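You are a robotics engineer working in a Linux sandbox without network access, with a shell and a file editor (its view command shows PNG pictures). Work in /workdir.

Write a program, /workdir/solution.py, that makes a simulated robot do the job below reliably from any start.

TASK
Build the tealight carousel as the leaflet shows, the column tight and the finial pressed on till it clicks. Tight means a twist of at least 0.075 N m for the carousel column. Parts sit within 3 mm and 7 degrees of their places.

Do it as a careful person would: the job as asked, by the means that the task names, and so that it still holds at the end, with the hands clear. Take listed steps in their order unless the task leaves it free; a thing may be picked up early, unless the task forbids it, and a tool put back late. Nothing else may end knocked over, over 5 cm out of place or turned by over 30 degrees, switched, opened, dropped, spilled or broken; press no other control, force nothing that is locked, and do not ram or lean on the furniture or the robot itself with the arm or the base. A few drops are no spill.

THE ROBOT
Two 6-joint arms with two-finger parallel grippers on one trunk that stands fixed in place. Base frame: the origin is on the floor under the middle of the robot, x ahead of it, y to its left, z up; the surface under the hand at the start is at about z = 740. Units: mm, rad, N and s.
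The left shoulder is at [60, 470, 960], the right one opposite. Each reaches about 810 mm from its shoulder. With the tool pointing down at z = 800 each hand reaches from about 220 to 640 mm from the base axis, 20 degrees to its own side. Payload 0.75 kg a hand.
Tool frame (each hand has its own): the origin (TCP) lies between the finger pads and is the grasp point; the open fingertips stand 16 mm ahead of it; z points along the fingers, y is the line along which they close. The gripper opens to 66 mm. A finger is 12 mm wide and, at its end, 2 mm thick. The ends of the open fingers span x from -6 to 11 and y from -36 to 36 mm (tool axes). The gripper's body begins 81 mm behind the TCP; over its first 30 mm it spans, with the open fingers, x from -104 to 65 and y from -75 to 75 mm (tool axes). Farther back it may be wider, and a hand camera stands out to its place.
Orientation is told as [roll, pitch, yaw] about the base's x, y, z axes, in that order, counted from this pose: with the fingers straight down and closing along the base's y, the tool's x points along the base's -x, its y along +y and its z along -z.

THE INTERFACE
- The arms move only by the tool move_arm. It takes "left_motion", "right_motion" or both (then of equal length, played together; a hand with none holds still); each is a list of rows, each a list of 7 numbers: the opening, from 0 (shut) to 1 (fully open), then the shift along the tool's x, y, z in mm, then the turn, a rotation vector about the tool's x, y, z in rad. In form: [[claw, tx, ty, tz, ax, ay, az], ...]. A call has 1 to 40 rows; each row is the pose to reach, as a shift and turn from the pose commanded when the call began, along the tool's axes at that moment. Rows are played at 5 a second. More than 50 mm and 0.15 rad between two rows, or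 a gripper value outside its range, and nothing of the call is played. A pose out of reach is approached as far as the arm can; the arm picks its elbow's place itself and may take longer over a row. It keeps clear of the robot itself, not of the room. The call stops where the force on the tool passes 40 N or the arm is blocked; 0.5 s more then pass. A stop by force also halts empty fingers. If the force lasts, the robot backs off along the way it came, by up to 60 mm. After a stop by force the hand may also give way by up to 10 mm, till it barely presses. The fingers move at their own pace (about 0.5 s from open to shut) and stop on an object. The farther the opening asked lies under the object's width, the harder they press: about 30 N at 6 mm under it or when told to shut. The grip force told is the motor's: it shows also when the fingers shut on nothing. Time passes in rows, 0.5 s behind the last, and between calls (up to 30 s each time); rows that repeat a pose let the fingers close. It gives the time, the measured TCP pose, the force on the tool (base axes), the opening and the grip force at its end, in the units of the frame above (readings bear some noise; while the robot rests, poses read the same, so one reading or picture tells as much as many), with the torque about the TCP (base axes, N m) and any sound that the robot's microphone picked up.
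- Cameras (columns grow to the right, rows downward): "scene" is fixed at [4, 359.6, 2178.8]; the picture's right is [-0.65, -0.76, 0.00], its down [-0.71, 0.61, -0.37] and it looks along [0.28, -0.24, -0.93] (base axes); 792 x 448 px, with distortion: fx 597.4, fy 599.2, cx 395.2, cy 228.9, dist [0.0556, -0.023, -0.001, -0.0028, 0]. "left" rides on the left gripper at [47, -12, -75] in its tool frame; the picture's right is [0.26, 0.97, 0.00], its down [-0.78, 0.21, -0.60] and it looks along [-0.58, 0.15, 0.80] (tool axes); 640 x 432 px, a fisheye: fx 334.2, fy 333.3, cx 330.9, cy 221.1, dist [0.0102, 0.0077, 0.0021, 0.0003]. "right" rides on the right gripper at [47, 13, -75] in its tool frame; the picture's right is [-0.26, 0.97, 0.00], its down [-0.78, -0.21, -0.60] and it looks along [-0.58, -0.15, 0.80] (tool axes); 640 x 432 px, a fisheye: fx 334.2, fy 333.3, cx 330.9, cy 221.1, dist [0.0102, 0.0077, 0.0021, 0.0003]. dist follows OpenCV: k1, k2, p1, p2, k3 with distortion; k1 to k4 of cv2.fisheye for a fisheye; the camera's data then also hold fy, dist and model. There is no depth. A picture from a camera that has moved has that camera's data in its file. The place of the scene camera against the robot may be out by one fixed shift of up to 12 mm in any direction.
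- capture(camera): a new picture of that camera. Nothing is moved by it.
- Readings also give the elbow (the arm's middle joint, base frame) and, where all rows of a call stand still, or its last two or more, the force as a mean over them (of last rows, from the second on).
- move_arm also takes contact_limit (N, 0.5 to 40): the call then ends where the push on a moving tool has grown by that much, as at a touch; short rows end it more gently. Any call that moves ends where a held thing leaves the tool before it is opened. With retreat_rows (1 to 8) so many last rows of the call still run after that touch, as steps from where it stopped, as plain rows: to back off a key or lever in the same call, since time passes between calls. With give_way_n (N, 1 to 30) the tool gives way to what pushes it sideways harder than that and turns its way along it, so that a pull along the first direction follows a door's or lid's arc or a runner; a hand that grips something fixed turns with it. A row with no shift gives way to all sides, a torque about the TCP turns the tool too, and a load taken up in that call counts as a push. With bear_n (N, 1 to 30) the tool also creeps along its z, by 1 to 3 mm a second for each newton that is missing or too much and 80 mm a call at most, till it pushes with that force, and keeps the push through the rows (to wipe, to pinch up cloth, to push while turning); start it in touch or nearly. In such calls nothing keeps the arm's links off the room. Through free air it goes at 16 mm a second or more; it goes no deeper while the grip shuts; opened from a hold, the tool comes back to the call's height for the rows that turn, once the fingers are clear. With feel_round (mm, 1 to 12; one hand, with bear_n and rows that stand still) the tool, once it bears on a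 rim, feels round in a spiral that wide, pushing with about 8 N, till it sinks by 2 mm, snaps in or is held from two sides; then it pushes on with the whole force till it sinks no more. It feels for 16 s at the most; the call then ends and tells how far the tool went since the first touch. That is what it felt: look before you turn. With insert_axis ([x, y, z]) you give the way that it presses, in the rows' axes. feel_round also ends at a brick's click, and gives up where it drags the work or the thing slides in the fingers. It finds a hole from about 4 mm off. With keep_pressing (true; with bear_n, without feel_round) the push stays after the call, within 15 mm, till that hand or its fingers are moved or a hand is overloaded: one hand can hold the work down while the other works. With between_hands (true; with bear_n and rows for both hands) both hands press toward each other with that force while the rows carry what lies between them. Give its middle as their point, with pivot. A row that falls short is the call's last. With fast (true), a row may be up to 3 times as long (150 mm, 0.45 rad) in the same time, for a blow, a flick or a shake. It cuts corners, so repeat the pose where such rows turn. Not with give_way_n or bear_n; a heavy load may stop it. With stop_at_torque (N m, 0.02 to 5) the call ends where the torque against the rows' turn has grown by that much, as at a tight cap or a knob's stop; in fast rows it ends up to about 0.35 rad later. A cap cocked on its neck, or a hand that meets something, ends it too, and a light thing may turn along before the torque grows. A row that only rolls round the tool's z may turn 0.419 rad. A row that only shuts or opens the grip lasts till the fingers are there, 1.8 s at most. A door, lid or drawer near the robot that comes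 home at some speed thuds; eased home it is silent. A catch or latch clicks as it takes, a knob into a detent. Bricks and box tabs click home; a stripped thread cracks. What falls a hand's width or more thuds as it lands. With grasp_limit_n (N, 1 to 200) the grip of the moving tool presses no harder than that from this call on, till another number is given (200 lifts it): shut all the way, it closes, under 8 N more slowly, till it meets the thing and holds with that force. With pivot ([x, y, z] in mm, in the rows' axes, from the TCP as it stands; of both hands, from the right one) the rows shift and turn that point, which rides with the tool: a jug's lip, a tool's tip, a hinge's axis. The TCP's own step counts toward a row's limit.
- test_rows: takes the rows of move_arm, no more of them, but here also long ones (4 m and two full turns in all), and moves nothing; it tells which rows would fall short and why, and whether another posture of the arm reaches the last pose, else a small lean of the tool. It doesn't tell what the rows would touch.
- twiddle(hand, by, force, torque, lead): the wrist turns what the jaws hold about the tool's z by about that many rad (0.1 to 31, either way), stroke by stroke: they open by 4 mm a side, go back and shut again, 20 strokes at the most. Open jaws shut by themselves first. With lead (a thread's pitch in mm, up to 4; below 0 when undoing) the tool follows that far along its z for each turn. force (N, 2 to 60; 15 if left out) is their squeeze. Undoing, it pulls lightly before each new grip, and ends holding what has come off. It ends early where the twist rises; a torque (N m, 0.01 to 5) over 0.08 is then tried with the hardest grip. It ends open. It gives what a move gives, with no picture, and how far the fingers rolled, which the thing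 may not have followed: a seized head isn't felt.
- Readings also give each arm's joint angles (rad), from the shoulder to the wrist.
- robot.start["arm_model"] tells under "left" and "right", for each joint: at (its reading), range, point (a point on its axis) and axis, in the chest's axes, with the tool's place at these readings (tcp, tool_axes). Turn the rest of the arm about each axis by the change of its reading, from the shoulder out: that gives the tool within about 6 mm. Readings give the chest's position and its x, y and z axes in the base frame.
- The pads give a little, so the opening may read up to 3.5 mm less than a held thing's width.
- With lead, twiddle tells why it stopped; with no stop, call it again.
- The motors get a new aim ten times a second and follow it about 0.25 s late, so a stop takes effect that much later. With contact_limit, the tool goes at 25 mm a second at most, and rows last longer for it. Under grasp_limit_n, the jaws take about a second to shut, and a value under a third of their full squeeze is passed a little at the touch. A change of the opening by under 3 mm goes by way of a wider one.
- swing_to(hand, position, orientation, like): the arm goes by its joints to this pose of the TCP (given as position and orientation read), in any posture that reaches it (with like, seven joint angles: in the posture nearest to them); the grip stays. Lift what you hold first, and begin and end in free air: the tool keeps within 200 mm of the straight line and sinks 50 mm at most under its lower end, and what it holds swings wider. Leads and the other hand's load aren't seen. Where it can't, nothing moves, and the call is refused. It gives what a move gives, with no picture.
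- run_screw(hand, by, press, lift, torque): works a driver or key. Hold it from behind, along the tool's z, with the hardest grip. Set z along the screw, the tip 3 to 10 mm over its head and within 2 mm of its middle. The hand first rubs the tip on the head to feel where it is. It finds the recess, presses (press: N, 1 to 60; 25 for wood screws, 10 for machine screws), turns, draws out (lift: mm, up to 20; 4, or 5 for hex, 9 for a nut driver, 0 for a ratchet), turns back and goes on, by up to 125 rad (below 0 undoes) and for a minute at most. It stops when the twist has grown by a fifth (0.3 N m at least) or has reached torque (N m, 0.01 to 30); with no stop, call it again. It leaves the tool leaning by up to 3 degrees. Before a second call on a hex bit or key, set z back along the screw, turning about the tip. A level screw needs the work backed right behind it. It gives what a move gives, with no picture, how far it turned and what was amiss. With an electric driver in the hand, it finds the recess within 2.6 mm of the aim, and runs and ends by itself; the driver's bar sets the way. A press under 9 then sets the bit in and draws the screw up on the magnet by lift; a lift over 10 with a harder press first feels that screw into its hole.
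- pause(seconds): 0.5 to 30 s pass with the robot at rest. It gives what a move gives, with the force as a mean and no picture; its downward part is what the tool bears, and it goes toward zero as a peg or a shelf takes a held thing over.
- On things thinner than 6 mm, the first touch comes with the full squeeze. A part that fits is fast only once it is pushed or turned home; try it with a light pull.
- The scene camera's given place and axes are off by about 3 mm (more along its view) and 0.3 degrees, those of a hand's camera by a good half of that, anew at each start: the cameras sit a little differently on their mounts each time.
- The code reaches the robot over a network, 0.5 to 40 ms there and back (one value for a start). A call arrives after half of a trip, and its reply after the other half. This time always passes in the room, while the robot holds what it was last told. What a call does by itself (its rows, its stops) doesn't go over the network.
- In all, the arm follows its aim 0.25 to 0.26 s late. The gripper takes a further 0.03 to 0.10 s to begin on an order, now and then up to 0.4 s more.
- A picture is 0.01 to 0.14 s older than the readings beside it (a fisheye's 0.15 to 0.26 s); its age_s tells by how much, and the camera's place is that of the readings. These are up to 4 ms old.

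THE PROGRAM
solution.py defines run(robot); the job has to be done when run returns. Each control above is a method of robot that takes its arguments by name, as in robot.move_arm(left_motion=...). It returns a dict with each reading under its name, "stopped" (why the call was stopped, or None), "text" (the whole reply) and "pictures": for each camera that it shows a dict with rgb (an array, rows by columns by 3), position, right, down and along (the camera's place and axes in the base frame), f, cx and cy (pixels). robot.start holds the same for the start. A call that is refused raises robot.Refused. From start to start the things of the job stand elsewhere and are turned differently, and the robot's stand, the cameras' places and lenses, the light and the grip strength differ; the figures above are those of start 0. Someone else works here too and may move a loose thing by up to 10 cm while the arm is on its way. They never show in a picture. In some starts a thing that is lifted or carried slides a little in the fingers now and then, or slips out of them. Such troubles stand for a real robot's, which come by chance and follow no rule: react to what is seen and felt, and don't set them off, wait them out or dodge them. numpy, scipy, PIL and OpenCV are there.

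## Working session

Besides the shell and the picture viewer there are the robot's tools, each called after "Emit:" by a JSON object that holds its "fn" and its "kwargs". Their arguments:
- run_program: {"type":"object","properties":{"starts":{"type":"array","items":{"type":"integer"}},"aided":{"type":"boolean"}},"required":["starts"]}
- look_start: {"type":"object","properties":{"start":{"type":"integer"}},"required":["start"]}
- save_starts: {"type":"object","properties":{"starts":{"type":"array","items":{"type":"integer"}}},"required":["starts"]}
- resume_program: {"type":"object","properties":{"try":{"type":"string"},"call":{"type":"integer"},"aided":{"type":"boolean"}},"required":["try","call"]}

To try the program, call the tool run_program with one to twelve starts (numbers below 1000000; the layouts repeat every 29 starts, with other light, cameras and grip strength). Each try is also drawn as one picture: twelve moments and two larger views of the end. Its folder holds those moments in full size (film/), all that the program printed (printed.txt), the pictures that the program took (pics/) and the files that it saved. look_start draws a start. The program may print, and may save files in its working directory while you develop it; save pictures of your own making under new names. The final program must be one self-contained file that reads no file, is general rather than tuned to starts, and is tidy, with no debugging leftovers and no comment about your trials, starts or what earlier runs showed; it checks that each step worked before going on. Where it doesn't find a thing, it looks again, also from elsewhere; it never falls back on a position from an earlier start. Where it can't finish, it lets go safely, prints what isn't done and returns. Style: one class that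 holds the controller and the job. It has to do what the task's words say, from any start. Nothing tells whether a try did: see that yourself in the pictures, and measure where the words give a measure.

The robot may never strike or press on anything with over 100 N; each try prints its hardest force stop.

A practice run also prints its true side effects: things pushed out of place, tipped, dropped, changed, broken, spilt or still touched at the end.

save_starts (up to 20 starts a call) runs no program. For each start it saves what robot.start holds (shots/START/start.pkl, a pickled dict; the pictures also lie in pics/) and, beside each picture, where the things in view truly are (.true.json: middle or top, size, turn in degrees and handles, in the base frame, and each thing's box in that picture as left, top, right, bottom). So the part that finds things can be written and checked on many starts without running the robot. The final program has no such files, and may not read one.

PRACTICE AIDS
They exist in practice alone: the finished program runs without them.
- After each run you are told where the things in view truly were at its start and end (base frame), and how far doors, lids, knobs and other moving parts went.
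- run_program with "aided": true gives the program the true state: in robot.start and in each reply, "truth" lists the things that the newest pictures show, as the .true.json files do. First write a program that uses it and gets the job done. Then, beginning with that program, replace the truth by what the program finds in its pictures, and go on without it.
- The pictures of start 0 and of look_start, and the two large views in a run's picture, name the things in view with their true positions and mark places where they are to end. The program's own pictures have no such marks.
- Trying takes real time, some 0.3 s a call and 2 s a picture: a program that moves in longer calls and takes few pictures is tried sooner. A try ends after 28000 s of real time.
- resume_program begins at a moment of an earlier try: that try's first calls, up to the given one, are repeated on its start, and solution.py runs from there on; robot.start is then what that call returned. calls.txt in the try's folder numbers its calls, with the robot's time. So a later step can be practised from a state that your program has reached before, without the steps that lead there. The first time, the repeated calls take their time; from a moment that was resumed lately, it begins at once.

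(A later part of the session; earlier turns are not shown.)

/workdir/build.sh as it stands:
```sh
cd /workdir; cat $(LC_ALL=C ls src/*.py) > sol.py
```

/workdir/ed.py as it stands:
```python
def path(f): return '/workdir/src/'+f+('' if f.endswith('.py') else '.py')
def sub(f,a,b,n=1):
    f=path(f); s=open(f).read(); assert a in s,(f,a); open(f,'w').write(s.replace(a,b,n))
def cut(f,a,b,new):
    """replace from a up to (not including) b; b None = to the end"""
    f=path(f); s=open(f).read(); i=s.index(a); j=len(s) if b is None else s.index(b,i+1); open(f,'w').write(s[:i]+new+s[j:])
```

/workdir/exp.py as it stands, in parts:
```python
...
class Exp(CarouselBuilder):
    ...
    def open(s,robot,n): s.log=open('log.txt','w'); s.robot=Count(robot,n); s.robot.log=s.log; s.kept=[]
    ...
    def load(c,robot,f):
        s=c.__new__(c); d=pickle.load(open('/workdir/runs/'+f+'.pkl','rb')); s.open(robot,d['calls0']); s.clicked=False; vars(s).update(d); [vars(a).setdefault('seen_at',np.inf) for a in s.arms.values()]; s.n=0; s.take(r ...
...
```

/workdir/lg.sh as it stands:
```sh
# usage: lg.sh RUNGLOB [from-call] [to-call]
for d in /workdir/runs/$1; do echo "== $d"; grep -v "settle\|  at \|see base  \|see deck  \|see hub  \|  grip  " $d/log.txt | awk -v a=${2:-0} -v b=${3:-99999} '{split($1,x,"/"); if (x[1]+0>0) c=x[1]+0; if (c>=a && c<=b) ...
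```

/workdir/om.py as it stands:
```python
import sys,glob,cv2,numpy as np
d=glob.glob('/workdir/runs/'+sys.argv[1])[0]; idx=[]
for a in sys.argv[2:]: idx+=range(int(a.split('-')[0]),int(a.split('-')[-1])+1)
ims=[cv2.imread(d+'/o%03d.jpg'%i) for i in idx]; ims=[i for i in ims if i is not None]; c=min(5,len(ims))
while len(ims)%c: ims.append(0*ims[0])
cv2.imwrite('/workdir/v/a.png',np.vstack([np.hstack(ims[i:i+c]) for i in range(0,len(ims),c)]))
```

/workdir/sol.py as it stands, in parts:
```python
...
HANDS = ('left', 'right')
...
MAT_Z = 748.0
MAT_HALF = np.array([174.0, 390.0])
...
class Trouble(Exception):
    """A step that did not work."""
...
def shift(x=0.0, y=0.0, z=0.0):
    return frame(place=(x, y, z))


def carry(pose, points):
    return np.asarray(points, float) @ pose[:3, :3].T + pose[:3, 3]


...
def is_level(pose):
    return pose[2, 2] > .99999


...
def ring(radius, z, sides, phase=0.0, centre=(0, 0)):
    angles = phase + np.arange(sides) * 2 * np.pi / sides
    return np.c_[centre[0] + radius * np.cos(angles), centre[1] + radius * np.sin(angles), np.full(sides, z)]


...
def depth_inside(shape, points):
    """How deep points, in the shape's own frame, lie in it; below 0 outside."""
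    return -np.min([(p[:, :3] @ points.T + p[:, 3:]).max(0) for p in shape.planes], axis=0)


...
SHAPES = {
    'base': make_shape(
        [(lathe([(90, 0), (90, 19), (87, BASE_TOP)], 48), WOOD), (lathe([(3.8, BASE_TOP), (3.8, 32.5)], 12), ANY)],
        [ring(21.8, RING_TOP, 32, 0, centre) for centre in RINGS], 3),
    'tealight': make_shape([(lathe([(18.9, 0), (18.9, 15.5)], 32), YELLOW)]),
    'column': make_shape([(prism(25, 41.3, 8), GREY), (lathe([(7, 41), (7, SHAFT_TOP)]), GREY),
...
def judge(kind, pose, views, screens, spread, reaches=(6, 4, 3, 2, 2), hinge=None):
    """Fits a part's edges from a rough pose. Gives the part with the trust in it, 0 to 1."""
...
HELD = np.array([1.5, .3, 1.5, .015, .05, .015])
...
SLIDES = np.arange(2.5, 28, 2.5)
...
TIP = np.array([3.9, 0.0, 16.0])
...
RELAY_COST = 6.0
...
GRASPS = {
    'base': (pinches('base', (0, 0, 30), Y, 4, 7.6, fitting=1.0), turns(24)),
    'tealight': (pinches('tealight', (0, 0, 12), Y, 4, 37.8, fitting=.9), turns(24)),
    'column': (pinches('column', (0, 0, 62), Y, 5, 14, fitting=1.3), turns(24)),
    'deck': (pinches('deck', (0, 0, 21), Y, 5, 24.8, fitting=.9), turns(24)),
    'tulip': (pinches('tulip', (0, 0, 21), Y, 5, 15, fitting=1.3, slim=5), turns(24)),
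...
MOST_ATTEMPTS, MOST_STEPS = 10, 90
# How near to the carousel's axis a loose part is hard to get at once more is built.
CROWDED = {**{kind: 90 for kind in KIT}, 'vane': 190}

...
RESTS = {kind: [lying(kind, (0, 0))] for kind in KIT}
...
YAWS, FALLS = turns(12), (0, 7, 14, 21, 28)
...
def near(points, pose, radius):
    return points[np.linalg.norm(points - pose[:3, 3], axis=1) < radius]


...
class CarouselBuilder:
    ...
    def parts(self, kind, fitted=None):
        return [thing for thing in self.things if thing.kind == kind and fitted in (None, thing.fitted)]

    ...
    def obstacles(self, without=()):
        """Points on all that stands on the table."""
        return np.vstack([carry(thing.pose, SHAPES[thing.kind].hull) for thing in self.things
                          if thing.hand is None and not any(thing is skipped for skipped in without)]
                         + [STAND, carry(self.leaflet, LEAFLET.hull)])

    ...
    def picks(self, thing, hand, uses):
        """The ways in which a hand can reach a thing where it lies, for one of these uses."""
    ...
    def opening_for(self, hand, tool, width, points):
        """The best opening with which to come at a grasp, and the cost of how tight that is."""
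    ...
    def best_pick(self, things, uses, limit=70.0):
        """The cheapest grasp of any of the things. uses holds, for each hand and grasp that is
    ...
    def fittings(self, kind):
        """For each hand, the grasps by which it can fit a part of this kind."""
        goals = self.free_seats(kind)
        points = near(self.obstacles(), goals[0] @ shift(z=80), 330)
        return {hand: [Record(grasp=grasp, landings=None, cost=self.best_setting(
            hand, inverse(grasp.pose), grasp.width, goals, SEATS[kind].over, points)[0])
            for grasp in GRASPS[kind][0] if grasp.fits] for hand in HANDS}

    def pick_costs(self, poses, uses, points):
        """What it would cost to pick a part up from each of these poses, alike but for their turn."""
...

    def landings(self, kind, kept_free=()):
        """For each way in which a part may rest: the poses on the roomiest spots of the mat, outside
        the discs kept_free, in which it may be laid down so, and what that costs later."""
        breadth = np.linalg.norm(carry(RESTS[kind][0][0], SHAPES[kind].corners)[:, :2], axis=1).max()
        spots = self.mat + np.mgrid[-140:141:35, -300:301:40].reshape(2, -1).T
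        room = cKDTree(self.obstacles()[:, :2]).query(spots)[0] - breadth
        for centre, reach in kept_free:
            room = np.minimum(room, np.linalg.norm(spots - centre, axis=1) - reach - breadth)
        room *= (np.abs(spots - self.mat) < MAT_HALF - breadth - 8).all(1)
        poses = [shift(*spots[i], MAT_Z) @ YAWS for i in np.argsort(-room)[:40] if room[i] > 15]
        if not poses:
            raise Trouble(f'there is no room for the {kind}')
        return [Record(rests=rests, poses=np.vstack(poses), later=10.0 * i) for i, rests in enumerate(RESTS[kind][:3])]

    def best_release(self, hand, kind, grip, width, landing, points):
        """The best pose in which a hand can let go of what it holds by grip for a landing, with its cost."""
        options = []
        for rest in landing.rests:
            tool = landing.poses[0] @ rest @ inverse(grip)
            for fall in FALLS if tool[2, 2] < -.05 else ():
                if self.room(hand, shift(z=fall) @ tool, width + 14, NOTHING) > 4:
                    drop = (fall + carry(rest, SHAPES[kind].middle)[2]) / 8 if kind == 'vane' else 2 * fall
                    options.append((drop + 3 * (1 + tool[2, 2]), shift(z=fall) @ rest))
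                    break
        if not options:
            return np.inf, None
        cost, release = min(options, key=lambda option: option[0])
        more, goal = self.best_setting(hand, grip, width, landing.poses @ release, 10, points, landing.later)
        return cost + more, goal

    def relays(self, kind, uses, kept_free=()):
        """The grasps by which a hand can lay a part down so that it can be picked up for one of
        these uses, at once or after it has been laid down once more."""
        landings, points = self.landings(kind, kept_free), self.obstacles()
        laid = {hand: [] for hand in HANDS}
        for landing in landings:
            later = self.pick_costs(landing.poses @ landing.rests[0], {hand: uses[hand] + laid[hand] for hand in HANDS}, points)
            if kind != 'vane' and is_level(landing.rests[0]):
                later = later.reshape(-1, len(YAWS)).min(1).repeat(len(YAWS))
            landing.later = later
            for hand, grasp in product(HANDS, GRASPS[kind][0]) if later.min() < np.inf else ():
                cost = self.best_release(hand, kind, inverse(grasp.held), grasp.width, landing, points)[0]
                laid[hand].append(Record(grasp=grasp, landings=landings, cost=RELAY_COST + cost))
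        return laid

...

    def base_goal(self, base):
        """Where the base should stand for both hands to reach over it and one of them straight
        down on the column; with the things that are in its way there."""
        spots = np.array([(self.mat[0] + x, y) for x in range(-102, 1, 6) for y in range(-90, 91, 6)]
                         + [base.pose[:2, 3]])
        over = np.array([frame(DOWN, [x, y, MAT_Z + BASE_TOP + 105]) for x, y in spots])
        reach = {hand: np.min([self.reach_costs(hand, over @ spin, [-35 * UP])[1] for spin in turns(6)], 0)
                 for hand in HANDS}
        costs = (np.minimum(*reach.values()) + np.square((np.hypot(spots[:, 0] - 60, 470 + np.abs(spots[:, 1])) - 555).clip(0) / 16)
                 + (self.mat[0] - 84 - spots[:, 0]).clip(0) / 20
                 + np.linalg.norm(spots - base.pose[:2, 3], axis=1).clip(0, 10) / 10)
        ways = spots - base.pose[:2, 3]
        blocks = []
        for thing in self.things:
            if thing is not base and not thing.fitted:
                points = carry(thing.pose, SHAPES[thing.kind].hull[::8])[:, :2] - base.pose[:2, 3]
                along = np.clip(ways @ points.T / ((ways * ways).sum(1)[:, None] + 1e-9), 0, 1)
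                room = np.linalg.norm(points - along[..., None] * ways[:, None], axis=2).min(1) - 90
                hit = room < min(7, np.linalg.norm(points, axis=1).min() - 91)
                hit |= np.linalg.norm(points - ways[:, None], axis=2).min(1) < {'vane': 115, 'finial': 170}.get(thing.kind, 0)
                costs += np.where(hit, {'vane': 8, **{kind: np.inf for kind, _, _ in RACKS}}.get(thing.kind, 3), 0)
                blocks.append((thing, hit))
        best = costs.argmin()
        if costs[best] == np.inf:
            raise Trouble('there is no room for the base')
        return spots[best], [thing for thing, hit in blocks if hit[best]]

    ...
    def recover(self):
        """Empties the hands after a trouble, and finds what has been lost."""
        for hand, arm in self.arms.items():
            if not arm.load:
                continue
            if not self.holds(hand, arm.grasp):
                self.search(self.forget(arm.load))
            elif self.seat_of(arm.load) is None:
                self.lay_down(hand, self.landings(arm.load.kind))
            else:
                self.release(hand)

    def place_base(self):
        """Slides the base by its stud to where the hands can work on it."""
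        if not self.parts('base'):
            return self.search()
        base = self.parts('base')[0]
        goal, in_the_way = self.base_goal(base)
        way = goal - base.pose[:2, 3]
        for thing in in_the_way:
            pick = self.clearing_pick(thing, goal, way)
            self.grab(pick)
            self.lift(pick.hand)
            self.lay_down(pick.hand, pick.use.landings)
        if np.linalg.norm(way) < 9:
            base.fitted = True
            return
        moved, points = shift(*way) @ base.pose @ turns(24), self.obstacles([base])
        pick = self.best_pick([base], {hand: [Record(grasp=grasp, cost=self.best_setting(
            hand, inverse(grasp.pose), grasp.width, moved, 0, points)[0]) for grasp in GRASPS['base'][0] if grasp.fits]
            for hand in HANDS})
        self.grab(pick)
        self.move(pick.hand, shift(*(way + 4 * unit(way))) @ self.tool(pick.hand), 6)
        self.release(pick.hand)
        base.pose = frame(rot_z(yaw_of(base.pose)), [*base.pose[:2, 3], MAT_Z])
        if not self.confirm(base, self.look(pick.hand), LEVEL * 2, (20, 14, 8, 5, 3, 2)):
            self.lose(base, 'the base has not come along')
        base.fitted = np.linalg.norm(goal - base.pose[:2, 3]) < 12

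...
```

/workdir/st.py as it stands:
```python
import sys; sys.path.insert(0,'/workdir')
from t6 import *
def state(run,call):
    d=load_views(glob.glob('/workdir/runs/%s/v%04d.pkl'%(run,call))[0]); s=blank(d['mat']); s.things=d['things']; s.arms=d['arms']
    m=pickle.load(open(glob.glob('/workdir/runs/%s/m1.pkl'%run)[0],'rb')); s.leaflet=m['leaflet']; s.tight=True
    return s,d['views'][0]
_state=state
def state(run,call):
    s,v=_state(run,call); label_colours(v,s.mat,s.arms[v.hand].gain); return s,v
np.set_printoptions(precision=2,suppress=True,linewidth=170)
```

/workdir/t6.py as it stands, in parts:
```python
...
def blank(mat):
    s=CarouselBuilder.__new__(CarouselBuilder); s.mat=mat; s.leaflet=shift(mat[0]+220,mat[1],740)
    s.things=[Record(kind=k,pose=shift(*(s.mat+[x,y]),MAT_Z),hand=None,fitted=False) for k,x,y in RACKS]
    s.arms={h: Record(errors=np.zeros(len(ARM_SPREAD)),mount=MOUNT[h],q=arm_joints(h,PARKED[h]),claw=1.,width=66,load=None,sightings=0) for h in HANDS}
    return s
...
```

View /workdir/runs/036_start67/pics/000_scene.png

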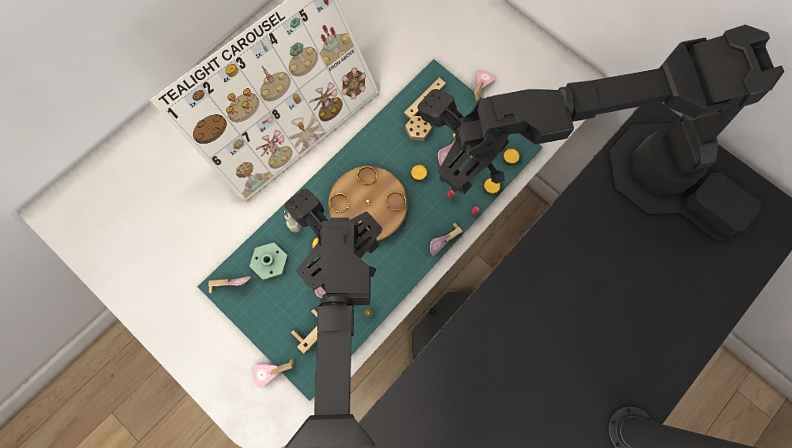

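```bash
cd /workdir; cat t7.py; cat t6all.sh; ls v/stock*.pkl | wc -l; ls runs/*/survey.pkl | wc -l; W=180 sh lg.sh 036_start63 570 800 | grep -v "^ *!!"
```

```text
from t6 import *
def land(kind,goal):
    r=np.degrees(np.arctan2(goal[2,1],goal[2,2])); i=(0 if -50<r<20 else 1 if -130<r<0 else 2) if kind=='vane' else int(goal[2,2]<.5)
    return frame(rot_z(yaw_of(goal) if kind=='vane' or not i else np.arctan2(goal[1,2],goal[0,2])),[*carry(goal,SHAPES[kind].middle)[:2],748])@RESTS[kind][i][0]
def relay(s,p):
    t=p.thing; c,goal=min((s.best_release(p.hand,t.kind,inverse(p.grasp.held),p.grasp.width,l,s.obstacles([t])) for l in p.use.landings),key=lambda o:o[0]); t.pose=land(t.kind,goal)
    return '>g%.0fr%.0ff%.0fp%.0f'%(-1 if abs(p.grasp.pose[0,1])>.9 else np.degrees(np.arctan2(p.grasp.pose[2,1],p.grasp.pose[1,1]))%180,np.degrees(np.arctan2(goal[2,1],goal[2,2])),carry(goal,SHAPES[t.kind].corners)[:,2].min()-748,-np.degrees(np.arcsin(goal[2,0])))
for k in map(int,sys.argv[1:]):
    mat,things,L=pickle.load(open('v/stock%d.pkl'%k,'rb')); s=blank(mat); s.things=things; s.leaflet=L; b=s.parts('base')[0]; t0=time.time()
    g,bl=s.base_goal(b); out=['%d mat %s base %s'%(k,mat.round(),g.round())]; way=g-b.pose[:2,3]
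    for t in bl:
        p=s.clearing_pick(t,g,way); out[0]+=' '+t.kind[:2]+('%.0f'%p.cost+relay(s,p) if p else 'NONE')
    b.pose[:2,3]=g; b.fitted=True
    for kind in list(KIT)[1:]:
        line=kind[:2]; n=m=0
        while s.parts(kind,False) and s.parts(SEATS[kind].host,True) and n<18:
            n+=1
            p=s.plan_pick(kind,16+8*m)
            if not p: line+=' NONE(%s)'%[(t.pose[:3,3].round(),round(np.degrees(np.arctan2(t.pose[2,1],t.pose[2,2])))) for t in s.parts(kind,False)]; break
            t=p.thing; u=p.use; roll=np.degrees(np.arctan2(t.pose[2,1],t.pose[2,2]))
            if kind=='vane' or p.cost>12 or u.landings: line+=' %s%.0f'%(p.hand[0].upper(),p.cost)+('@%.0f'%roll if kind=='vane' else '')
            if not u.landings:
                t.hand=p.hand; c,goal=s.best_seat(p.hand,kind,inverse(p.grasp.pose),p.grasp.width,s.obstacles([t])); t.hand=None; line+='(%.0f)'%c if c>8 else ''; t.fitted=True; m=0
                t.pose=frame(np.eye(3),goal[:3,3]) if kind=='hub' else goal
                if kind=='tulip': line+=' l%.0f'%np.degrees(p.grasp.lean)
            else: line+=relay(s,p); m+=1
        if len(line)>2: out.append(line)
    print(' | '.join(out),'%.0fs'%(time.time()-t0),flush=True)
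cd /workdir; (python t6.py '0*' 0 1 2 3 4 5 6 7 8 9 10 11 12 13 > v/g1.txt 2>&1 & python t6.py '0*' 14 15 17 19 20 21 22 23 24 25 26 27 28 > v/g2.txt 2>&1; wait); cat v/g1.txt v/g2.txt | sed 's/ L \[.*\])\]//' | cut -c1-220
29
51
== /workdir/runs/036_start63
583/881s   pressed left -3.5 0.9(0.3;2) -3.5(1.4;-0)
587/885s   SEAT vane [-0.3  0.3  3.1 -1.2  0.3 -1.1] t0.59 a0.61 s0.59 n176 [o114]
593/903s TROUBLE Trouble('the vane is not fully in')
593/903s MARK m13 ['vane'] try 1
593/903s PICK vane left lean -12 w7 cost 4.2 open 21 [398.   5. 888.] roll 1 
596/912s   see vane  [ 0.5  1.2 -0.9  1.  -1.6  1.1] t0.72 a0.68 s0.81 n140 [o121]
605/923s   pressed left 4.5 5.4(0.9;5) 4.5(0.4;8)
609/927s   SEAT vane [-0.2 -0.1 -1.1 -3.  -4.5 -0.3] t0.79 a0.84 s0.79 n129 [o125]
609/927s MARK m14 ['vane'] try 0
609/927s PICK vane right lean 12 w7 cost 4.4 open 21 [ 415. -455.  755.] roll -10 
612/936s   see vane  [-1.3  0.4 -1.  -5.5 -4.2 -2.2] t0.71 a0.70 s0.75 n155 [o126]
638/971s   pressed left 0.3 16.4(1.1;1) 13.1(0.9;0) 9.7(0.9;0) 2.8(0.4;2) 0.4(0.2;2) 0.4(0.2;4) 0.3(0.1;5)
642/975s   SEAT vane [-0.3  0.   0.   2.3 -5.2 -0.2] t0.82 a0.84 s0.86 n137 [o137]
642/975s MARK m15 ['vane'] try 0
642/975s PICK vane right lean 12 w7 cost 8.7 open 21 [ 424. -311.  766.] roll -1 
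645/985s   see vane  [ 0.1  0.   0.2  0.7  0.5 -0.1] t0.82 a0.88 s0.81 n126 [o138]
667/1013s   pressed left 0.2 16.2(0.9;1) 12.9(0.2;1) 9.5(0.8;0) 3.0(0.5;2) 0.9(0.3;3) 0.2(0.8;5)
671/1017s   SEAT vane [ 0.1 -0.2 -0.1  4.5 -2.3 -0.1] t0.82 a0.93 s0.77 n135 [o149]
671/1017s MARK m16 ['vane'] try 0
671/1017s PICK vane right lean -168 w13 cost 21.2 open 22 [ 435. -228.  752.] roll -87 relay
673/1034s   see vane  [-0.2 -0.   0.5 -1.2  0.1 -0.2] t0.80 a0.80 s0.82 n192 [o150]
680/1043s  lay down
690/1065s  find vane 2 0.87 [ 514. -339.  761.] [-31.  12. -29.] [o152]
690/1065s MARK m17 ['vane'] try 1
690/1065s PICK vane right lean -24 w7 cost 8.1 open 21 [ 514. -339.  761.] roll -31 
692/1072s   see vane  [-0.1 -0.   0.1 -1.2  0.7  0.2] t0.82 a0.91 s0.78 n165 [o153]
715/1099s   pressed left 0.4 13.7(0.9;1) 9.4(0.8;-1) 2.5(0.3;0) 0.5(0.5;-1) 0.5(0.7;2) 0.6(0.2;4) 0.4(0.0;6)
719/1103s   see deck NO [-0.   0.  -0.   0.   0.  -0.1] t0.00 a1.00 s0.00 n5 [o160]
719/1103s   SEAT vane [-0.1  0.2  0.9 -0.6  1.7 -0.2] t0.80 a0.90 s0.74 n145 [o162]
719/1103s MARK m18 ['vane'] try 0
725/1128s  find vane 2 0.86 [478. 224. 753.] [-87. -13.   0.] [o163]
729/1134s  find vane 2 0.81 [363. 331. 752.] [-88.  -8.  11.] [o164]
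729/1134s TROUBLE Trouble('no vane can be grasped')
729/1134s MARK m19 ['vane'] try 1
733/1151s  find vane 2 0.86 [478. 224. 753.] [-87. -13.   0.] [o165]
737/1157s  find vane 2 0.82 [363. 331. 752.] [-87.  -8.  10.] [o166]
737/1157s TROUBLE Trouble('no vane can be grasped')
737/1157s MARK m20 ['vane'] try 2
741/1174s  find vane 2 0.87 [478. 224. 753.] [-87. -13.   0.] [o167]
745/1180s  find vane 2 0.81 [363. 331. 752.] [-89.  -8.  11.] [o168]
745/1180s TROUBLE Trouble('no vane can be grasped')
745/1180s MARK m21 ['vane'] try 3
749/1197s  find vane 2 0.86 [478. 224. 753.] [-87. -13.   0.] [o169]
753/1203s  find vane 2 0.81 [363. 331. 752.] [-89.  -8.  11.] [o170]
753/1203s TROUBLE Trouble('no vane can be grasped')
753/1203s MARK m22 ['vane'] try 4
757/1220s  find vane 2 0.86 [478. 224. 753.] [-87. -13.   0.] [o171]
761/1227s  find vane 2 0.81 [363. 331. 752.] [-87.  -7.  11.] [o172]
761/1227s TROUBLE Trouble('no vane can be grasped')
761/1227s MARK m23 ['vane'] try 5
765/1244s  find vane 2 0.87 [478. 224. 753.] [-87. -13.   0.] [o173]
769/1250s  find vane 2 0.81 [363. 331. 752.] [-89.  -8.  11.] [o174]
769/1250s TROUBLE Trouble('no vane can be grasped')
769/1250s MARK m24 ['vane'] try 6
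769/1250s PICK vane left lean -180 w13 cost 115.1 open 27 [478. 224. 753.] roll -87 relay
771/1266s   see vane  [-0.1 -0.3  0.2 -1.3 -0.2  0.1] t0.77 a0.75 s0.83 n223 [o175]
783/1279s  lay down
792/1298s  find vane 2 0.81 [527. 158. 753.] [-87. -13. -60.] [o177]
792/1298s MARK m25 ['vane'] try 7
792/1298s PICK vane left lean -168 w13 cost 19.2 open 27 [527. 158. 753.] roll -87 relay
794/1311s   see vane  [-0.1  0.  -0.1 -0.5  0.7 -0. ] t0.82 a0.83 s0.85 n216 [o178]
```

```bash
cd /workdir; awk '{split($1,x,"/"); if (x[1]+0>0) c=x[1]+0; if (c>=552 && c<=610) print}' runs/036_start63/log.txt | grep -v "see base" | cut -c1-170; awk '$1>=570 && $1<=586' runs/036_start63/play.txt | cut -d' ' -f1-4,11-30; python om.py 036_start63 104-125
```

```text
555/837s   pressed left -0.1 29.8(0.5;-0) 27.8(0.9;0) 24.5(0.6;0) 14.6(1.1;-1) 8.2(0.7;-0) 0.3(0.4;0) 0.0(0.4;2) -0.1(0.2;4) -0.1(0.1;8)
559/841s   see deck  [-0. -0.  0. -0. -0. -0.] t0.78 a0.80 s0.86 n65 [o100]
559/841s   see hub  [-0.  0. -0. -0. -0.  0.] t0.96 a0.98 s0.96 n265 [o101]
559/841s   SEAT hub [ 0.1 -0.1 -0.  -0.3 -0.2 -0.1] t0.96 a0.98 s0.96 n265 [o102]
559/841s MARK m12 ['vane'] try 0
559/841s PICK vane left lean 0 w7 cost 9.1 open 21 [424. 139. 765.] roll -1 
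562/850s   see vane  [ 0.   0.3  0.2  0.7  0.  -0.2] t0.78 a0.80 s0.79 n153 [o103]
567/856s    settle 4 -0.4 1.3 turn [-0.4  0.   0.3] trim [ 0.5 -0.2]
569/858s    settle 2 1.1 0.6 turn [-0.1  0.2  0.3] trim [-0.3  1. ]
569/858s   at [ 0.5 -0.3  1.1  0.1 -0.2 -0.3]
572/861s   grip  [-0.  -0.  -0.6  0.4  0.3  0.1] t0.52 a0.58 s0.55 n54 w5.7 15 [o104]
575/872s   grip  [ 0.1  0.  -0.1 -0.1 -0.3  0. ] t0.59 a0.73 s0.55 n54 w5.7 15 [o105]
575/872s   see hub  [-0. -0. -0.  0. -0. -0.] t0.95 a0.99 s0.96 n148 [o107]
580/878s    settle 4 0.4 0.9 turn [0.3 0.4 0.2] trim [-1.5  3.2]
581/878s   grip  [ 0.  -0.3 18.1  0.2 -1.1 -0.1] t0.55 a0.64 s0.56 n46 w5.7 15 [o108]
581/878s   see hub  [-0. -0. -0.  0. -0.  0.] t0.94 a0.98 s0.96 n138 [o110]
583/881s   pressed left -3.5 0.9(0.3;2) -3.5(1.4;-0)
587/885s   see deck  [ 0. -0.  0. -0.  0.  0.] t0.47 a1.00 s0.29 n24 [o112]
587/885s   see hub  [-0.   0.  -0.  -0.  -0.   0.1] t0.95 a0.99 s0.96 n139 [o113]
587/885s   SEAT vane [-0.3  0.3  3.1 -1.2  0.3 -1.1] t0.59 a0.61 s0.59 n176 [o114]
589/889s   see deck  [-0.  0.  0.  0. -0. -0.] t0.72 a0.81 s0.69 n88 [o116]
589/889s   see hub  [ 0.  -0.   0.  -0.  -0.   0.1] t0.92 a0.91 s0.97 n265 [o117]
593/903s   see deck  [ 0.  0.  0. -0. -0.  0.] t0.81 a0.94 s0.73 n138 [o119]
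593/903s   see hub  [ 0.1  0.1  0.  -0.  -0.   0. ] t0.89 a0.86 s0.95 n219 [o120]
593/903s TROUBLE Trouble('the vane is not fully in')
593/903s MARK m13 ['vane'] try 1
593/903s PICK vane left lean -12 w7 cost 4.2 open 21 [398.   5. 888.] roll 1 
596/912s   see vane  [ 0.5  1.2 -0.9  1.  -1.6  1.1] t0.72 a0.68 s0.81 n140 [o121]
600/917s    settle 3 0.7 0.5 turn [-0.3  0.5 -0. ] trim [-0.3  0.4]
602/920s    settle 2 0.1 1.5 turn [-0.9  1.6 -0.5] trim [-0.7 -1. ]
602/920s   at [-0.7  1.2 -0.4  0.9 -1.6  0.5]
605/923s   pressed left 4.5 5.4(0.9;5) 4.5(0.4;8)
609/927s   see deck  [-0.  -0.   0.  -0.  -0.  -0.2] t0.59 a0.90 s0.42 n80 [o123]
609/927s   see hub  [-0.  -0.   0.  -0.  -0.  -0.2] t0.79 a0.70 s0.94 n178 [o124]
609/927s   SEAT vane [-0.2 -0.1 -1.1 -3.  -4.5 -0.3] t0.79 a0.84 s0.79 n129 [o125]
609/927s MARK m14 ['vane'] try 0
609/927s PICK vane right lean 12 w7 cost 4.4 open 21 [ 415. -455.  755.] roll -10 
571 l 1 5 0.0003 -0.0137 -0.0193 -0.0022 0.0110 -0.0004 437.6 139.9 814.8 3.4 -2.6 -1.2 5.7
574 l 1 41 0.0002 -0.0205 -0.0090 -0.0024 -0.0029 0.0046 388.2 11.9 933.6 -1.9 3.9 -1.1 5.7
576 l 1 5 0.0008 -0.0204 -0.0222 -0.0030 0.0107 0.0024 387.6 10.9 919.0 4.3 -7.9 0.5 5.7
577 l 1 2 -0.0003 -0.0116 -0.0164 -0.0025 0.0065 0.0034 388.1 11.0 916.4 -0.4 3.1 -0.1 5.7
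578 l 1 2 0.0004 -0.0113 -0.0186 -0.0038 0.0088 0.0040 387.8 11.1 914.2 0.7 -2.1 -0.5 5.7
579 l 1 3 0.0001 -0.0294 -0.0155 -0.0016 0.0072 -0.0020 387.5 10.8 919.8 5.4 -7.2 -0.6 5.7
580 l 1 2 0.0001 -0.0102 -0.0120 -0.0028 0.0013 -0.0036 387.2 11.6 918.3 -1.9 3.7 0.8 5.7
582 l 1 2 0.0002 -0.0052 -0.0142 -0.0025 0.0049 -0.0027 387.4 11.5 918.3 -0.4 1.1 2.0 5.7
583 l 1 2 0.0001 -0.0086 -0.0141 -0.0016 -0.0010 -0.0027 387.0 12.2 914.0 -1.7 3.6 -0.1 5.7
584 l 1 1 -0.0002 -0.0227 -0.0131 0.0007 0.0051 -0.0004 387.2 11.8 913.4 4.8 -8.1 0.7 5.7
586 l 1 7 0.0000 -0.0178 -0.0181 -0.0008 0.0078 -0.0006 386.7 13.3 958.9 5.4 -7.2 2.5 21.0
```

View /workdir/v/a.png

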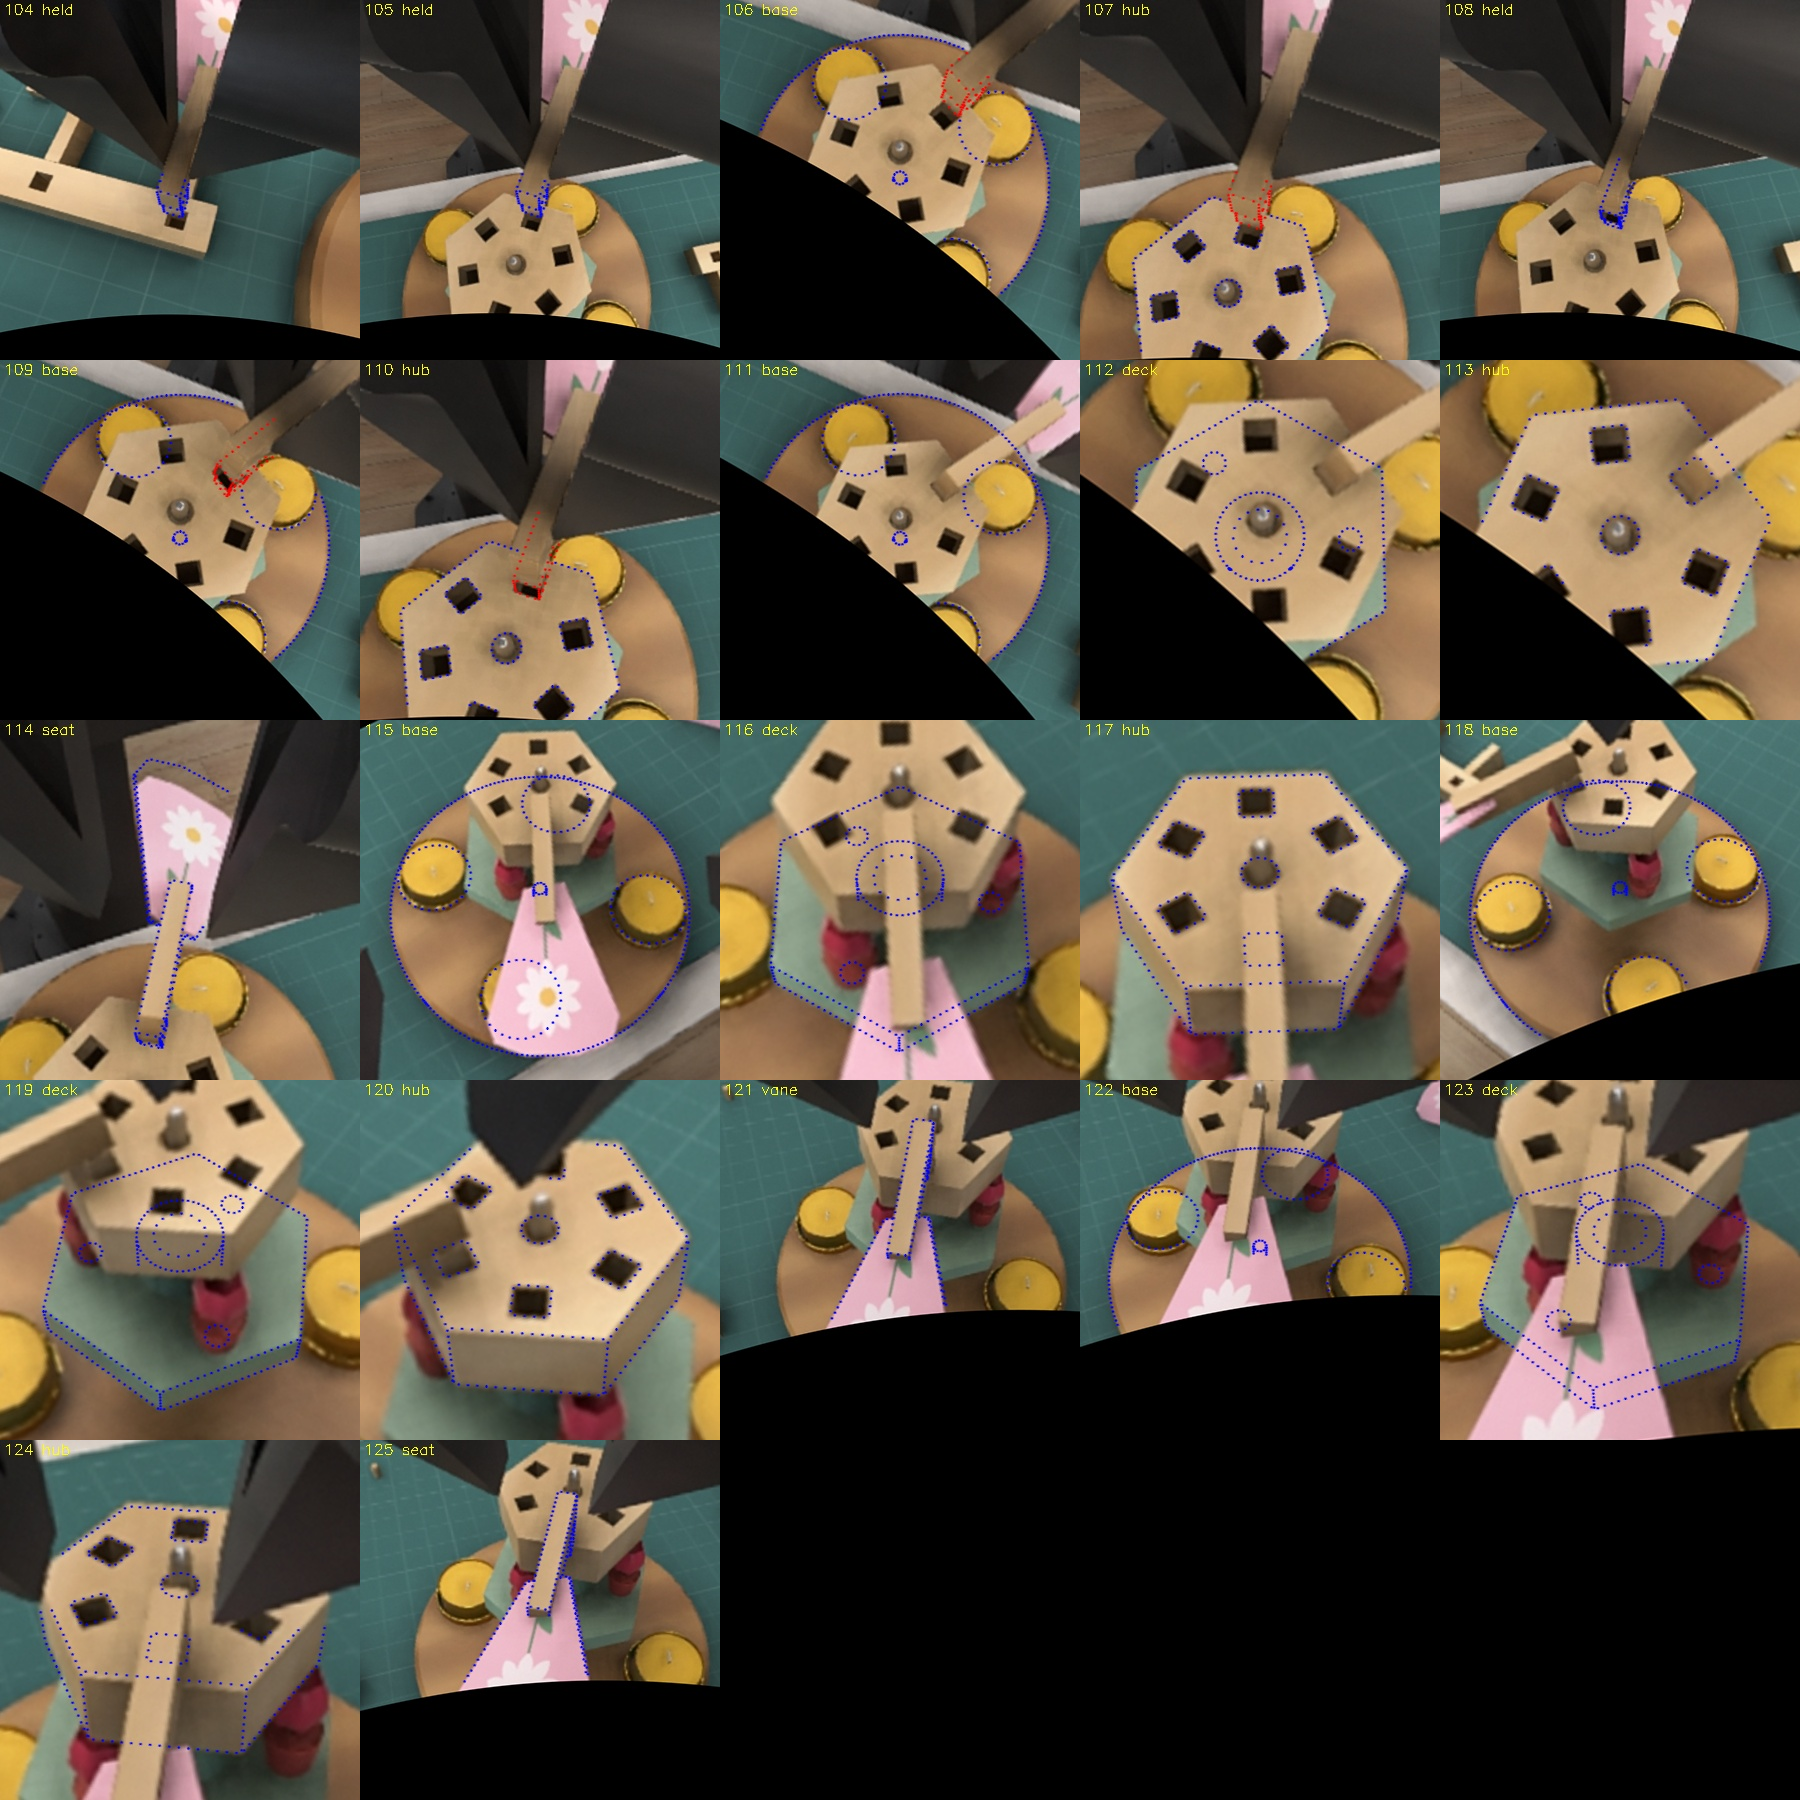

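```bash
cd /workdir; python - <<'E'
from ed import sub,cut
cut('cf_find','        if seen.agreement < .8:','        for reach in (1, 2.5)','''        slid = [shift(z=-slide) @ pose for slide in SLIDES if seen.agreement < .8]
        slid = [judge(kind, lower, [view], screens, HELD, (4, 3, 2, 2), hinge) for lower in slid
                if depth_inside(SHAPES[kind], carry(inverse(lower) @ view.tool, [TIP]))[0] > -1]
        for lower in sorted(slid, key=lambda option: option.trust)[-1:]:
            if lower.trust > seen.trust + .08 and lower.agreement > seen.agreement + .12:
                seen, pose = lower, lower.pose
''')
E
sh build.sh; cat > t16.py <<'E'
from st import *
d=pickle.load(open(glob.glob('runs/%s/%s.pkl'%(sys.argv[1],sys.argv[2]))[0],'rb')); s=blank(d['mat']); vars(s).update(d)
kind='vane'; print(s.mat,[(t.kind,t.pose[:3,3].round()) for t in s.things if not t.fitted or t.kind=='base'])
uses=s.fittings(kind); print({h:[round(u.cost,1) for u in uses[h]] for h in HANDS})
laid=s.relays(kind,uses); L=laid['left'][0].landings
print(len(L[0].poses)//12,[np.sort(l.later)[[0,10,30]] for l in L]); print(L[0].poses[::12,:2,3].round().tolist())
for t in s.parts(kind,False):
  for h in HANDS:
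    P=s.picks(t,h,laid[h]); pts=near(s.obstacles([t]),t.pose,330)
    R=sorted([(p.cost+s.opening_for(h,t.pose@p.held_at,p.grasp.width,pts)[0],p.cost,p.use.cost,np.degrees(p.grasp.lean),p.grasp.width) for p in P])
    print(t.pose[:3,3].round(),h,len(P)); print(np.array(R[:6]))
E
python t16.py 036_start63 m18
```

```text
[513.27 -55.9 ] [('vane rack', array([423., 199., 748.])), ('vane rack', array([ 423., -311.,  748.])), ('tulip rack', array([ 628., -346.,  748.])), ('base', array([417.,  -5., 748.])), ('finial', array([626., 209., 748.])), ('vane', array([478., 224., 753.])), ('vane', array([363., 331., 752.]))]
{'left': [np.float64(29.8), np.float64(6.3), np.float64(6.5), np.float64(4.7), np.float64(3.4), np.float64(3.3), np.float64(3.8), np.float64(3.0), np.float64(2.9), np.float64(4.2), np.float64(7.1), np.float64(28.0), np.float64(119.9)], 'right': [np.float64(29.7), np.float64(6.4), inf, inf, inf, inf, inf, inf, inf, inf, np.float64(7.6), np.float64(28.0), np.float64(119.8)]}
29 [array([6.44, 8.07, 8.78]), array([19.51, 19.59, 19.82]), array([31.25, 31.69, 32.32])]
[[583.0, -156.0], [618.0, 84.0], [618.0, -36.0], [548.0, -156.0], [583.0, -116.0], [618.0, -76.0], [618.0, 4.0], [618.0, 44.0], [618.0, -116.0], [618.0, -156.0], [548.0, -196.0], [583.0, -196.0], [583.0, -76.0], [513.0, -156.0], [583.0, 124.0], [618.0, -196.0], [583.0, 84.0], [548.0, -236.0], [548.0, 124.0], [548.0, -116.0], [583.0, -36.0], [618.0, 124.0], [583.0, 4.0], [583.0, 44.0], [513.0, -196.0], [548.0, -276.0], [548.0, -356.0], [548.0, -316.0], [478.0, -156.0]]
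[478. 224. 753.] left 88
[[ 115.66  114.79  114.41 -180.     12.8 ]
 [ 116.1   115.    113.83  168.     12.8 ]
 [ 116.94  114.76  112.83  156.     12.8 ]
 [ 116.97  115.14  113.81   12.     12.8 ]
 [ 117.92  117.21  116.94 -168.     12.8 ]
 [ 119.19  118.31  117.6     0.     12.8 ]]
[478. 224. 753.] right 0
[]
[363. 331. 752.] left 99
[[ 115.88  114.93  111.58 -168.     14.44]
 [ 117.1   115.82  112.73 -156.     14.44]
 [ 117.14  115.42  114.41 -180.     12.8 ]
 [ 117.23  116.3   111.93  -12.     14.44]
 [ 117.26  116.21  111.72 -180.     14.44]
 [ 117.83  116.77  111.94    0.     14.44]]
[363. 331. 752.] right 0
[]
```

```bash
cd /workdir; python - <<'E'
from ed import sub,cut
cut('d_plan','    def landings(','    def best_release','''    def landings(self, thing, goal=None):
        """For each way in which a part may rest: poses on roomy spots of the mat in which it may
        be laid down so, and what they cost later. goal is where the base has yet to be slid."""
        bases = [base.pose[:2, 3] for base in self.parts('base')] or [self.mat]
        way = np.linspace(bases[0], bases[0] if goal is None else goal, 8)
        taken = cKDTree(np.unique(self.obstacles([thing])[:, :2] // 3, axis=0) * 3 + 1.5)
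        spots = self.mat + np.mgrid[-150:151:15, -360:361:15].reshape(2, -1).T
        cells, found = (spots - self.mat) // 45 @ [100, 1], []
        for rank, rests in enumerate(RESTS[thing.kind][:3]):
            corners = carry(rests[0], SHAPES[thing.kind].skin)[:, :2]
            outline = np.array([corners[(corners @ side[:2]).argmax()] for side in ring(1, 0, 12)] + [(0, 0)])
            points = spots[:, None, None] + outline @ YAWS[:, :2, :2].transpose(0, 2, 1)
            gap = np.linalg.norm(points - way[-1], axis=-1).min(-1)
            room = np.min([taken.query(points)[0].min(-1), cKDTree(way).query(points)[0].min(-1) - 92,
                           gap - KEEP_OFF.get(thing.kind, 0),
                           2 * (MAT_HALF - np.abs(points - self.mat)).min((-1, -2))], axis=0)
            costs = np.where(room > 8, 16 * np.exp(-room / 9), np.inf)
            costs += np.clip(CROWDED[thing.kind] - gap, 0, None) / 15 + 10 * rank
            order = np.argsort(np.minimum(costs, 40).mean(1))
            best = [i for i in order[np.unique(cells[order], return_index=True)[1]] if costs[i].min() < np.inf]
            if best:
                found.append(Record(rests=rests, later=costs[best].ravel(),
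                                    poses=np.vstack([shift(*spots[i], MAT_Z) @ YAWS for i in best])))
        if not found:
            raise Trouble(f'there is no room for the {thing.kind}')
        return found

''')
cut('d_plan','    def relays(','    def base_goal','''    def relays(self, thing, uses, goal=None):
        """The grasps by which a hand can lay a part down so that it can be picked up for one of
        these uses, at once or after it has been laid down once more."""
        kind, landings, points = thing.kind, self.landings(thing, goal), self.obstacles([thing])
        laid = {hand: [] for hand in HANDS}
        for landing in landings:
            later = self.pick_costs(landing.poses @ landing.rests[0], {hand: uses[hand] + laid[hand] for hand in HANDS}, points)
            if kind != 'vane' and is_level(landing.rests[0]):
                later = later.reshape(-1, len(YAWS)).min(1).repeat(len(YAWS))
            landing.later = later + landing.later - landing.later.min()
            for hand, grasp in product(HANDS, GRASPS[kind][0]) if landing.later.min() < np.inf else ():
                cost = self.best_release(hand, kind, inverse(grasp.held), grasp.width, landing, points)[0]
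                laid[hand].append(Record(grasp=grasp, landings=landings, cost=RELAY_COST + cost))
        return laid

    def plan_pick(self, kind, limit):
        """The best pick of a loose part of this kind: to fit it if that costs under limit, or else
        to lay it down better; None if there is none. A part that the growing carousel would cover goes first."""
        uses, middle = self.fittings(kind), self.parts('base')[0].pose[:2, 3]

        def gap(thing):
            return np.linalg.norm(carry(thing.pose, SHAPES[kind].hull)[:, :2] - middle, axis=1).min()

        loose = sorted(self.parts(kind, False), key=gap)
        for things in ([thing for thing in loose[:1] if gap(thing) < CROWDED[kind]], loose):
            pick = self.best_pick(things, uses, limit)
            for thing in things if not pick else ():
                laid = self.relays(thing, uses)
                pick = self.best_pick([thing], {hand: uses[hand] + laid[hand] for hand in HANDS},
                                      pick.cost if pick else limit + 54) or pick
                if pick and pick.cost < 30:
                    break
            if pick:
                return pick
        return None

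    def clearing_pick(self, thing, goal):
        """The best pick to lay a thing down clear of the way that the base takes to goal."""
        uses = [Record(grasp=grasp, cost=0.0) for grasp in GRASPS[thing.kind][0] if grasp.fits]
        return self.best_pick([thing], self.relays(thing, dict.fromkeys(HANDS, uses), goal))

''')
sub('d_plan',"< {'vane': 115, 'finial': 170}.get(thing.kind, 0)","< KEEP_OFF.get(thing.kind, 0)")
sub('b4_reach',"""# How near to the carousel's axis a loose part is hard to get at once more is built.
""","""# How near to the carousel's axis a loose part must not lie, and how near it is hard to get at later.
KEEP_OFF = {'vane': 115, 'finial': 170}
""")
sub('f_job','self.landings(arm.load.kind)','self.landings(arm.load)')
sub('f_job','self.clearing_pick(thing, goal, way)','self.clearing_pick(thing, goal)')
s=open('t7.py').read().replace('s.clearing_pick(t,g,way)','s.clearing_pick(t,g)').replace("s.leaflet=L;","s.leaflet=L; s.setbacks=[];")
open('t7.py','w').write(s)
E
sed -i 's/s=blank(d\[.mat.\]); vars(s).update(d)/s=blank(d["mat"]); vars(s).update(d)/; s/laid=s.relays(kind,uses)/laid=s.relays(s.parts(kind,False)[0],uses)/' t16.py
sh build.sh; time python t16.py 036_start63 m18; cat > t7all.sh <<'E'
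cd /workdir; (python t7.py 0 1 2 3 4 5 6 7 8 9 10 11 12 13 14 > v/p1.txt 2>&1 & python t7.py 15 16 17 18 19 20 21 22 23 24 25 26 27 28 > v/p2.txt 2>&1; wait); cat v/p1.txt v/p2.txt
E
time python t7.py 9 10
```

```text
[513.27 -55.9 ] [('vane rack', array([423., 199., 748.])), ('vane rack', array([ 423., -311.,  748.])), ('tulip rack', array([ 628., -346.,  748.])), ('base', array([417.,  -5., 748.])), ('finial', array([626., 209., 748.])), ('vane', array([478., 224., 753.])), ('vane', array([363., 331., 752.]))]
{'left': [np.float64(29.8), np.float64(6.3), np.float64(6.5), np.float64(4.7), np.float64(3.4), np.float64(3.3), np.float64(3.8), np.float64(3.0), np.float64(2.9), np.float64(4.2), np.float64(7.1), np.float64(28.0), np.float64(119.9)], 'right': [np.float64(29.7), np.float64(6.4), inf, inf, inf, inf, inf, inf, inf, inf, np.float64(7.6), np.float64(28.0), np.float64(119.8)]}
89 [array([5.12, 5.58, 6.99]), array([17.16, 17.38, 17.83]), array([29.65, 30.23, 31.84])]
[[393.0, -386.0], [378.0, -371.0], [378.0, -326.0], [393.0, -251.0], [393.0, -206.0], [408.0, -176.0], [393.0, -146.0], [378.0, 199.0], [378.0, 244.0], [393.0, 274.0], [453.0, -386.0], [453.0, -221.0], [453.0, -176.0], [453.0, -146.0], [453.0, 274.0], [438.0, 304.0], [498.0, -386.0], [498.0, -371.0], [498.0, -311.0], [498.0, -251.0], [498.0, -206.0], [498.0, -191.0], [498.0, -146.0], [498.0, 154.0], [498.0, 199.0], [498.0, 244.0], [498.0, 259.0], [498.0, 304.0], [543.0, -386.0], [543.0, -371.0], [543.0, -281.0], [543.0, -251.0], [543.0, -206.0], [543.0, -191.0], [543.0, -146.0], [543.0, -101.0], [543.0, 64.0], [543.0, 109.0], [543.0, 154.0], [543.0, 199.0], [543.0, 244.0], [543.0, 259.0], [513.0, 304.0], [558.0, -386.0], [558.0, -371.0], [558.0, -281.0], [558.0, -251.0], [558.0, -206.0], [588.0, -176.0],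 [588.0, -146.0], [588.0, -101.0], [588.0, -56.0], [588.0, 19.0], [588.0, 64.0], [588.0, 109.0], [588.0, 139.0], [558.0, 169.0], [558.0, 244.0], [558.0, 259.0], [558.0, 304.0], [603.0, -386.0], [603.0, -281.0], [618.0, -251.0], [603.0, -206.0], [603.0, -161.0], [618.0, -146.0], [618.0, -101.0], [618.0, -56.0], [618.0, 19.0], [618.0, 64.0], [618.0, 109.0], [618.0, 124.0], [603.0, 199.0], [603.0, 214.0], [603.0, 274.0], [633.0, 304.0], [648.0, -266.0], [648.0, -206.0], [648.0, -161.0], [648.0, -116.0], [648.0, -101.0], [648.0, -56.0], [648.0, 19.0], [648.0, 49.0], [648.0, 94.0], [648.0, 124.0], [648.0, 199.0], [648.0, 214.0], [648.0, 274.0]]
[478. 224. 753.] left 92
[[  17.6    16.72   16.01    0.     12.8 ]
 [  17.94   17.23   16.33  -12.     12.8 ]
 [  18.19   17.32   16.94 -180.     12.8 ]
 [  18.24   17.53   17.26 -168.     12.8 ]
 [  19.67   17.84   16.51   12.     12.8 ]
 [  20.32   19.48   18.94 -156.     12.8 ]]
[478. 224. 753.] right 0
[]
[363. 331. 752.] left 116
[[  18.55   17.6    14.26 -168.     14.44]
 [  18.91   17.38   16.33  -12.     12.8 ]
 [  19.07   17.52   17.26 -168.     12.8 ]
 [  19.13   17.38   16.01    0.     12.8 ]
 [  19.25   18.31   13.95  -12.     14.44]
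 [  19.58   18.52   13.7     0.     14.44]]
[363. 331. 752.] right 0
[]
9 mat [454.  10.] base [358.  -6.] va17>g90r-43f7p4 | tu l-12 l-12 l0 | va R17@-86>g90r-43f7p4 R4@-32 L5@-33 R6@-27 R7@-32 L17@-86>g90r-43f7p4 L4@-32 L20@-87>g90r-43f7p4 L7@-32 61s
10 mat [449. -55.] base [347. -30.] va18>g90r-43f7p4 | tu l-12 l-12 l0 | va L8@-1 L6@-32 L8@-34 R8@-43 R17@-87>g90r-43f7p4 R5@-32 L21@-87>g90r-43f7p4 L8@-32 51s
real	0m14.646s
user	0m14.634s
sys	0m0.124s

real	1m52.926s
user	1m52.742s
sys	0m0.292s
```

```bash
cd /workdir; timeout 3000 sh t7all.sh | sed 's/>g90r-43f7p4/>*/g'
```

```text
Still running in the background as job /tmp/bash_jobs.1000/bc42cf525a00 (pid 3002).
```

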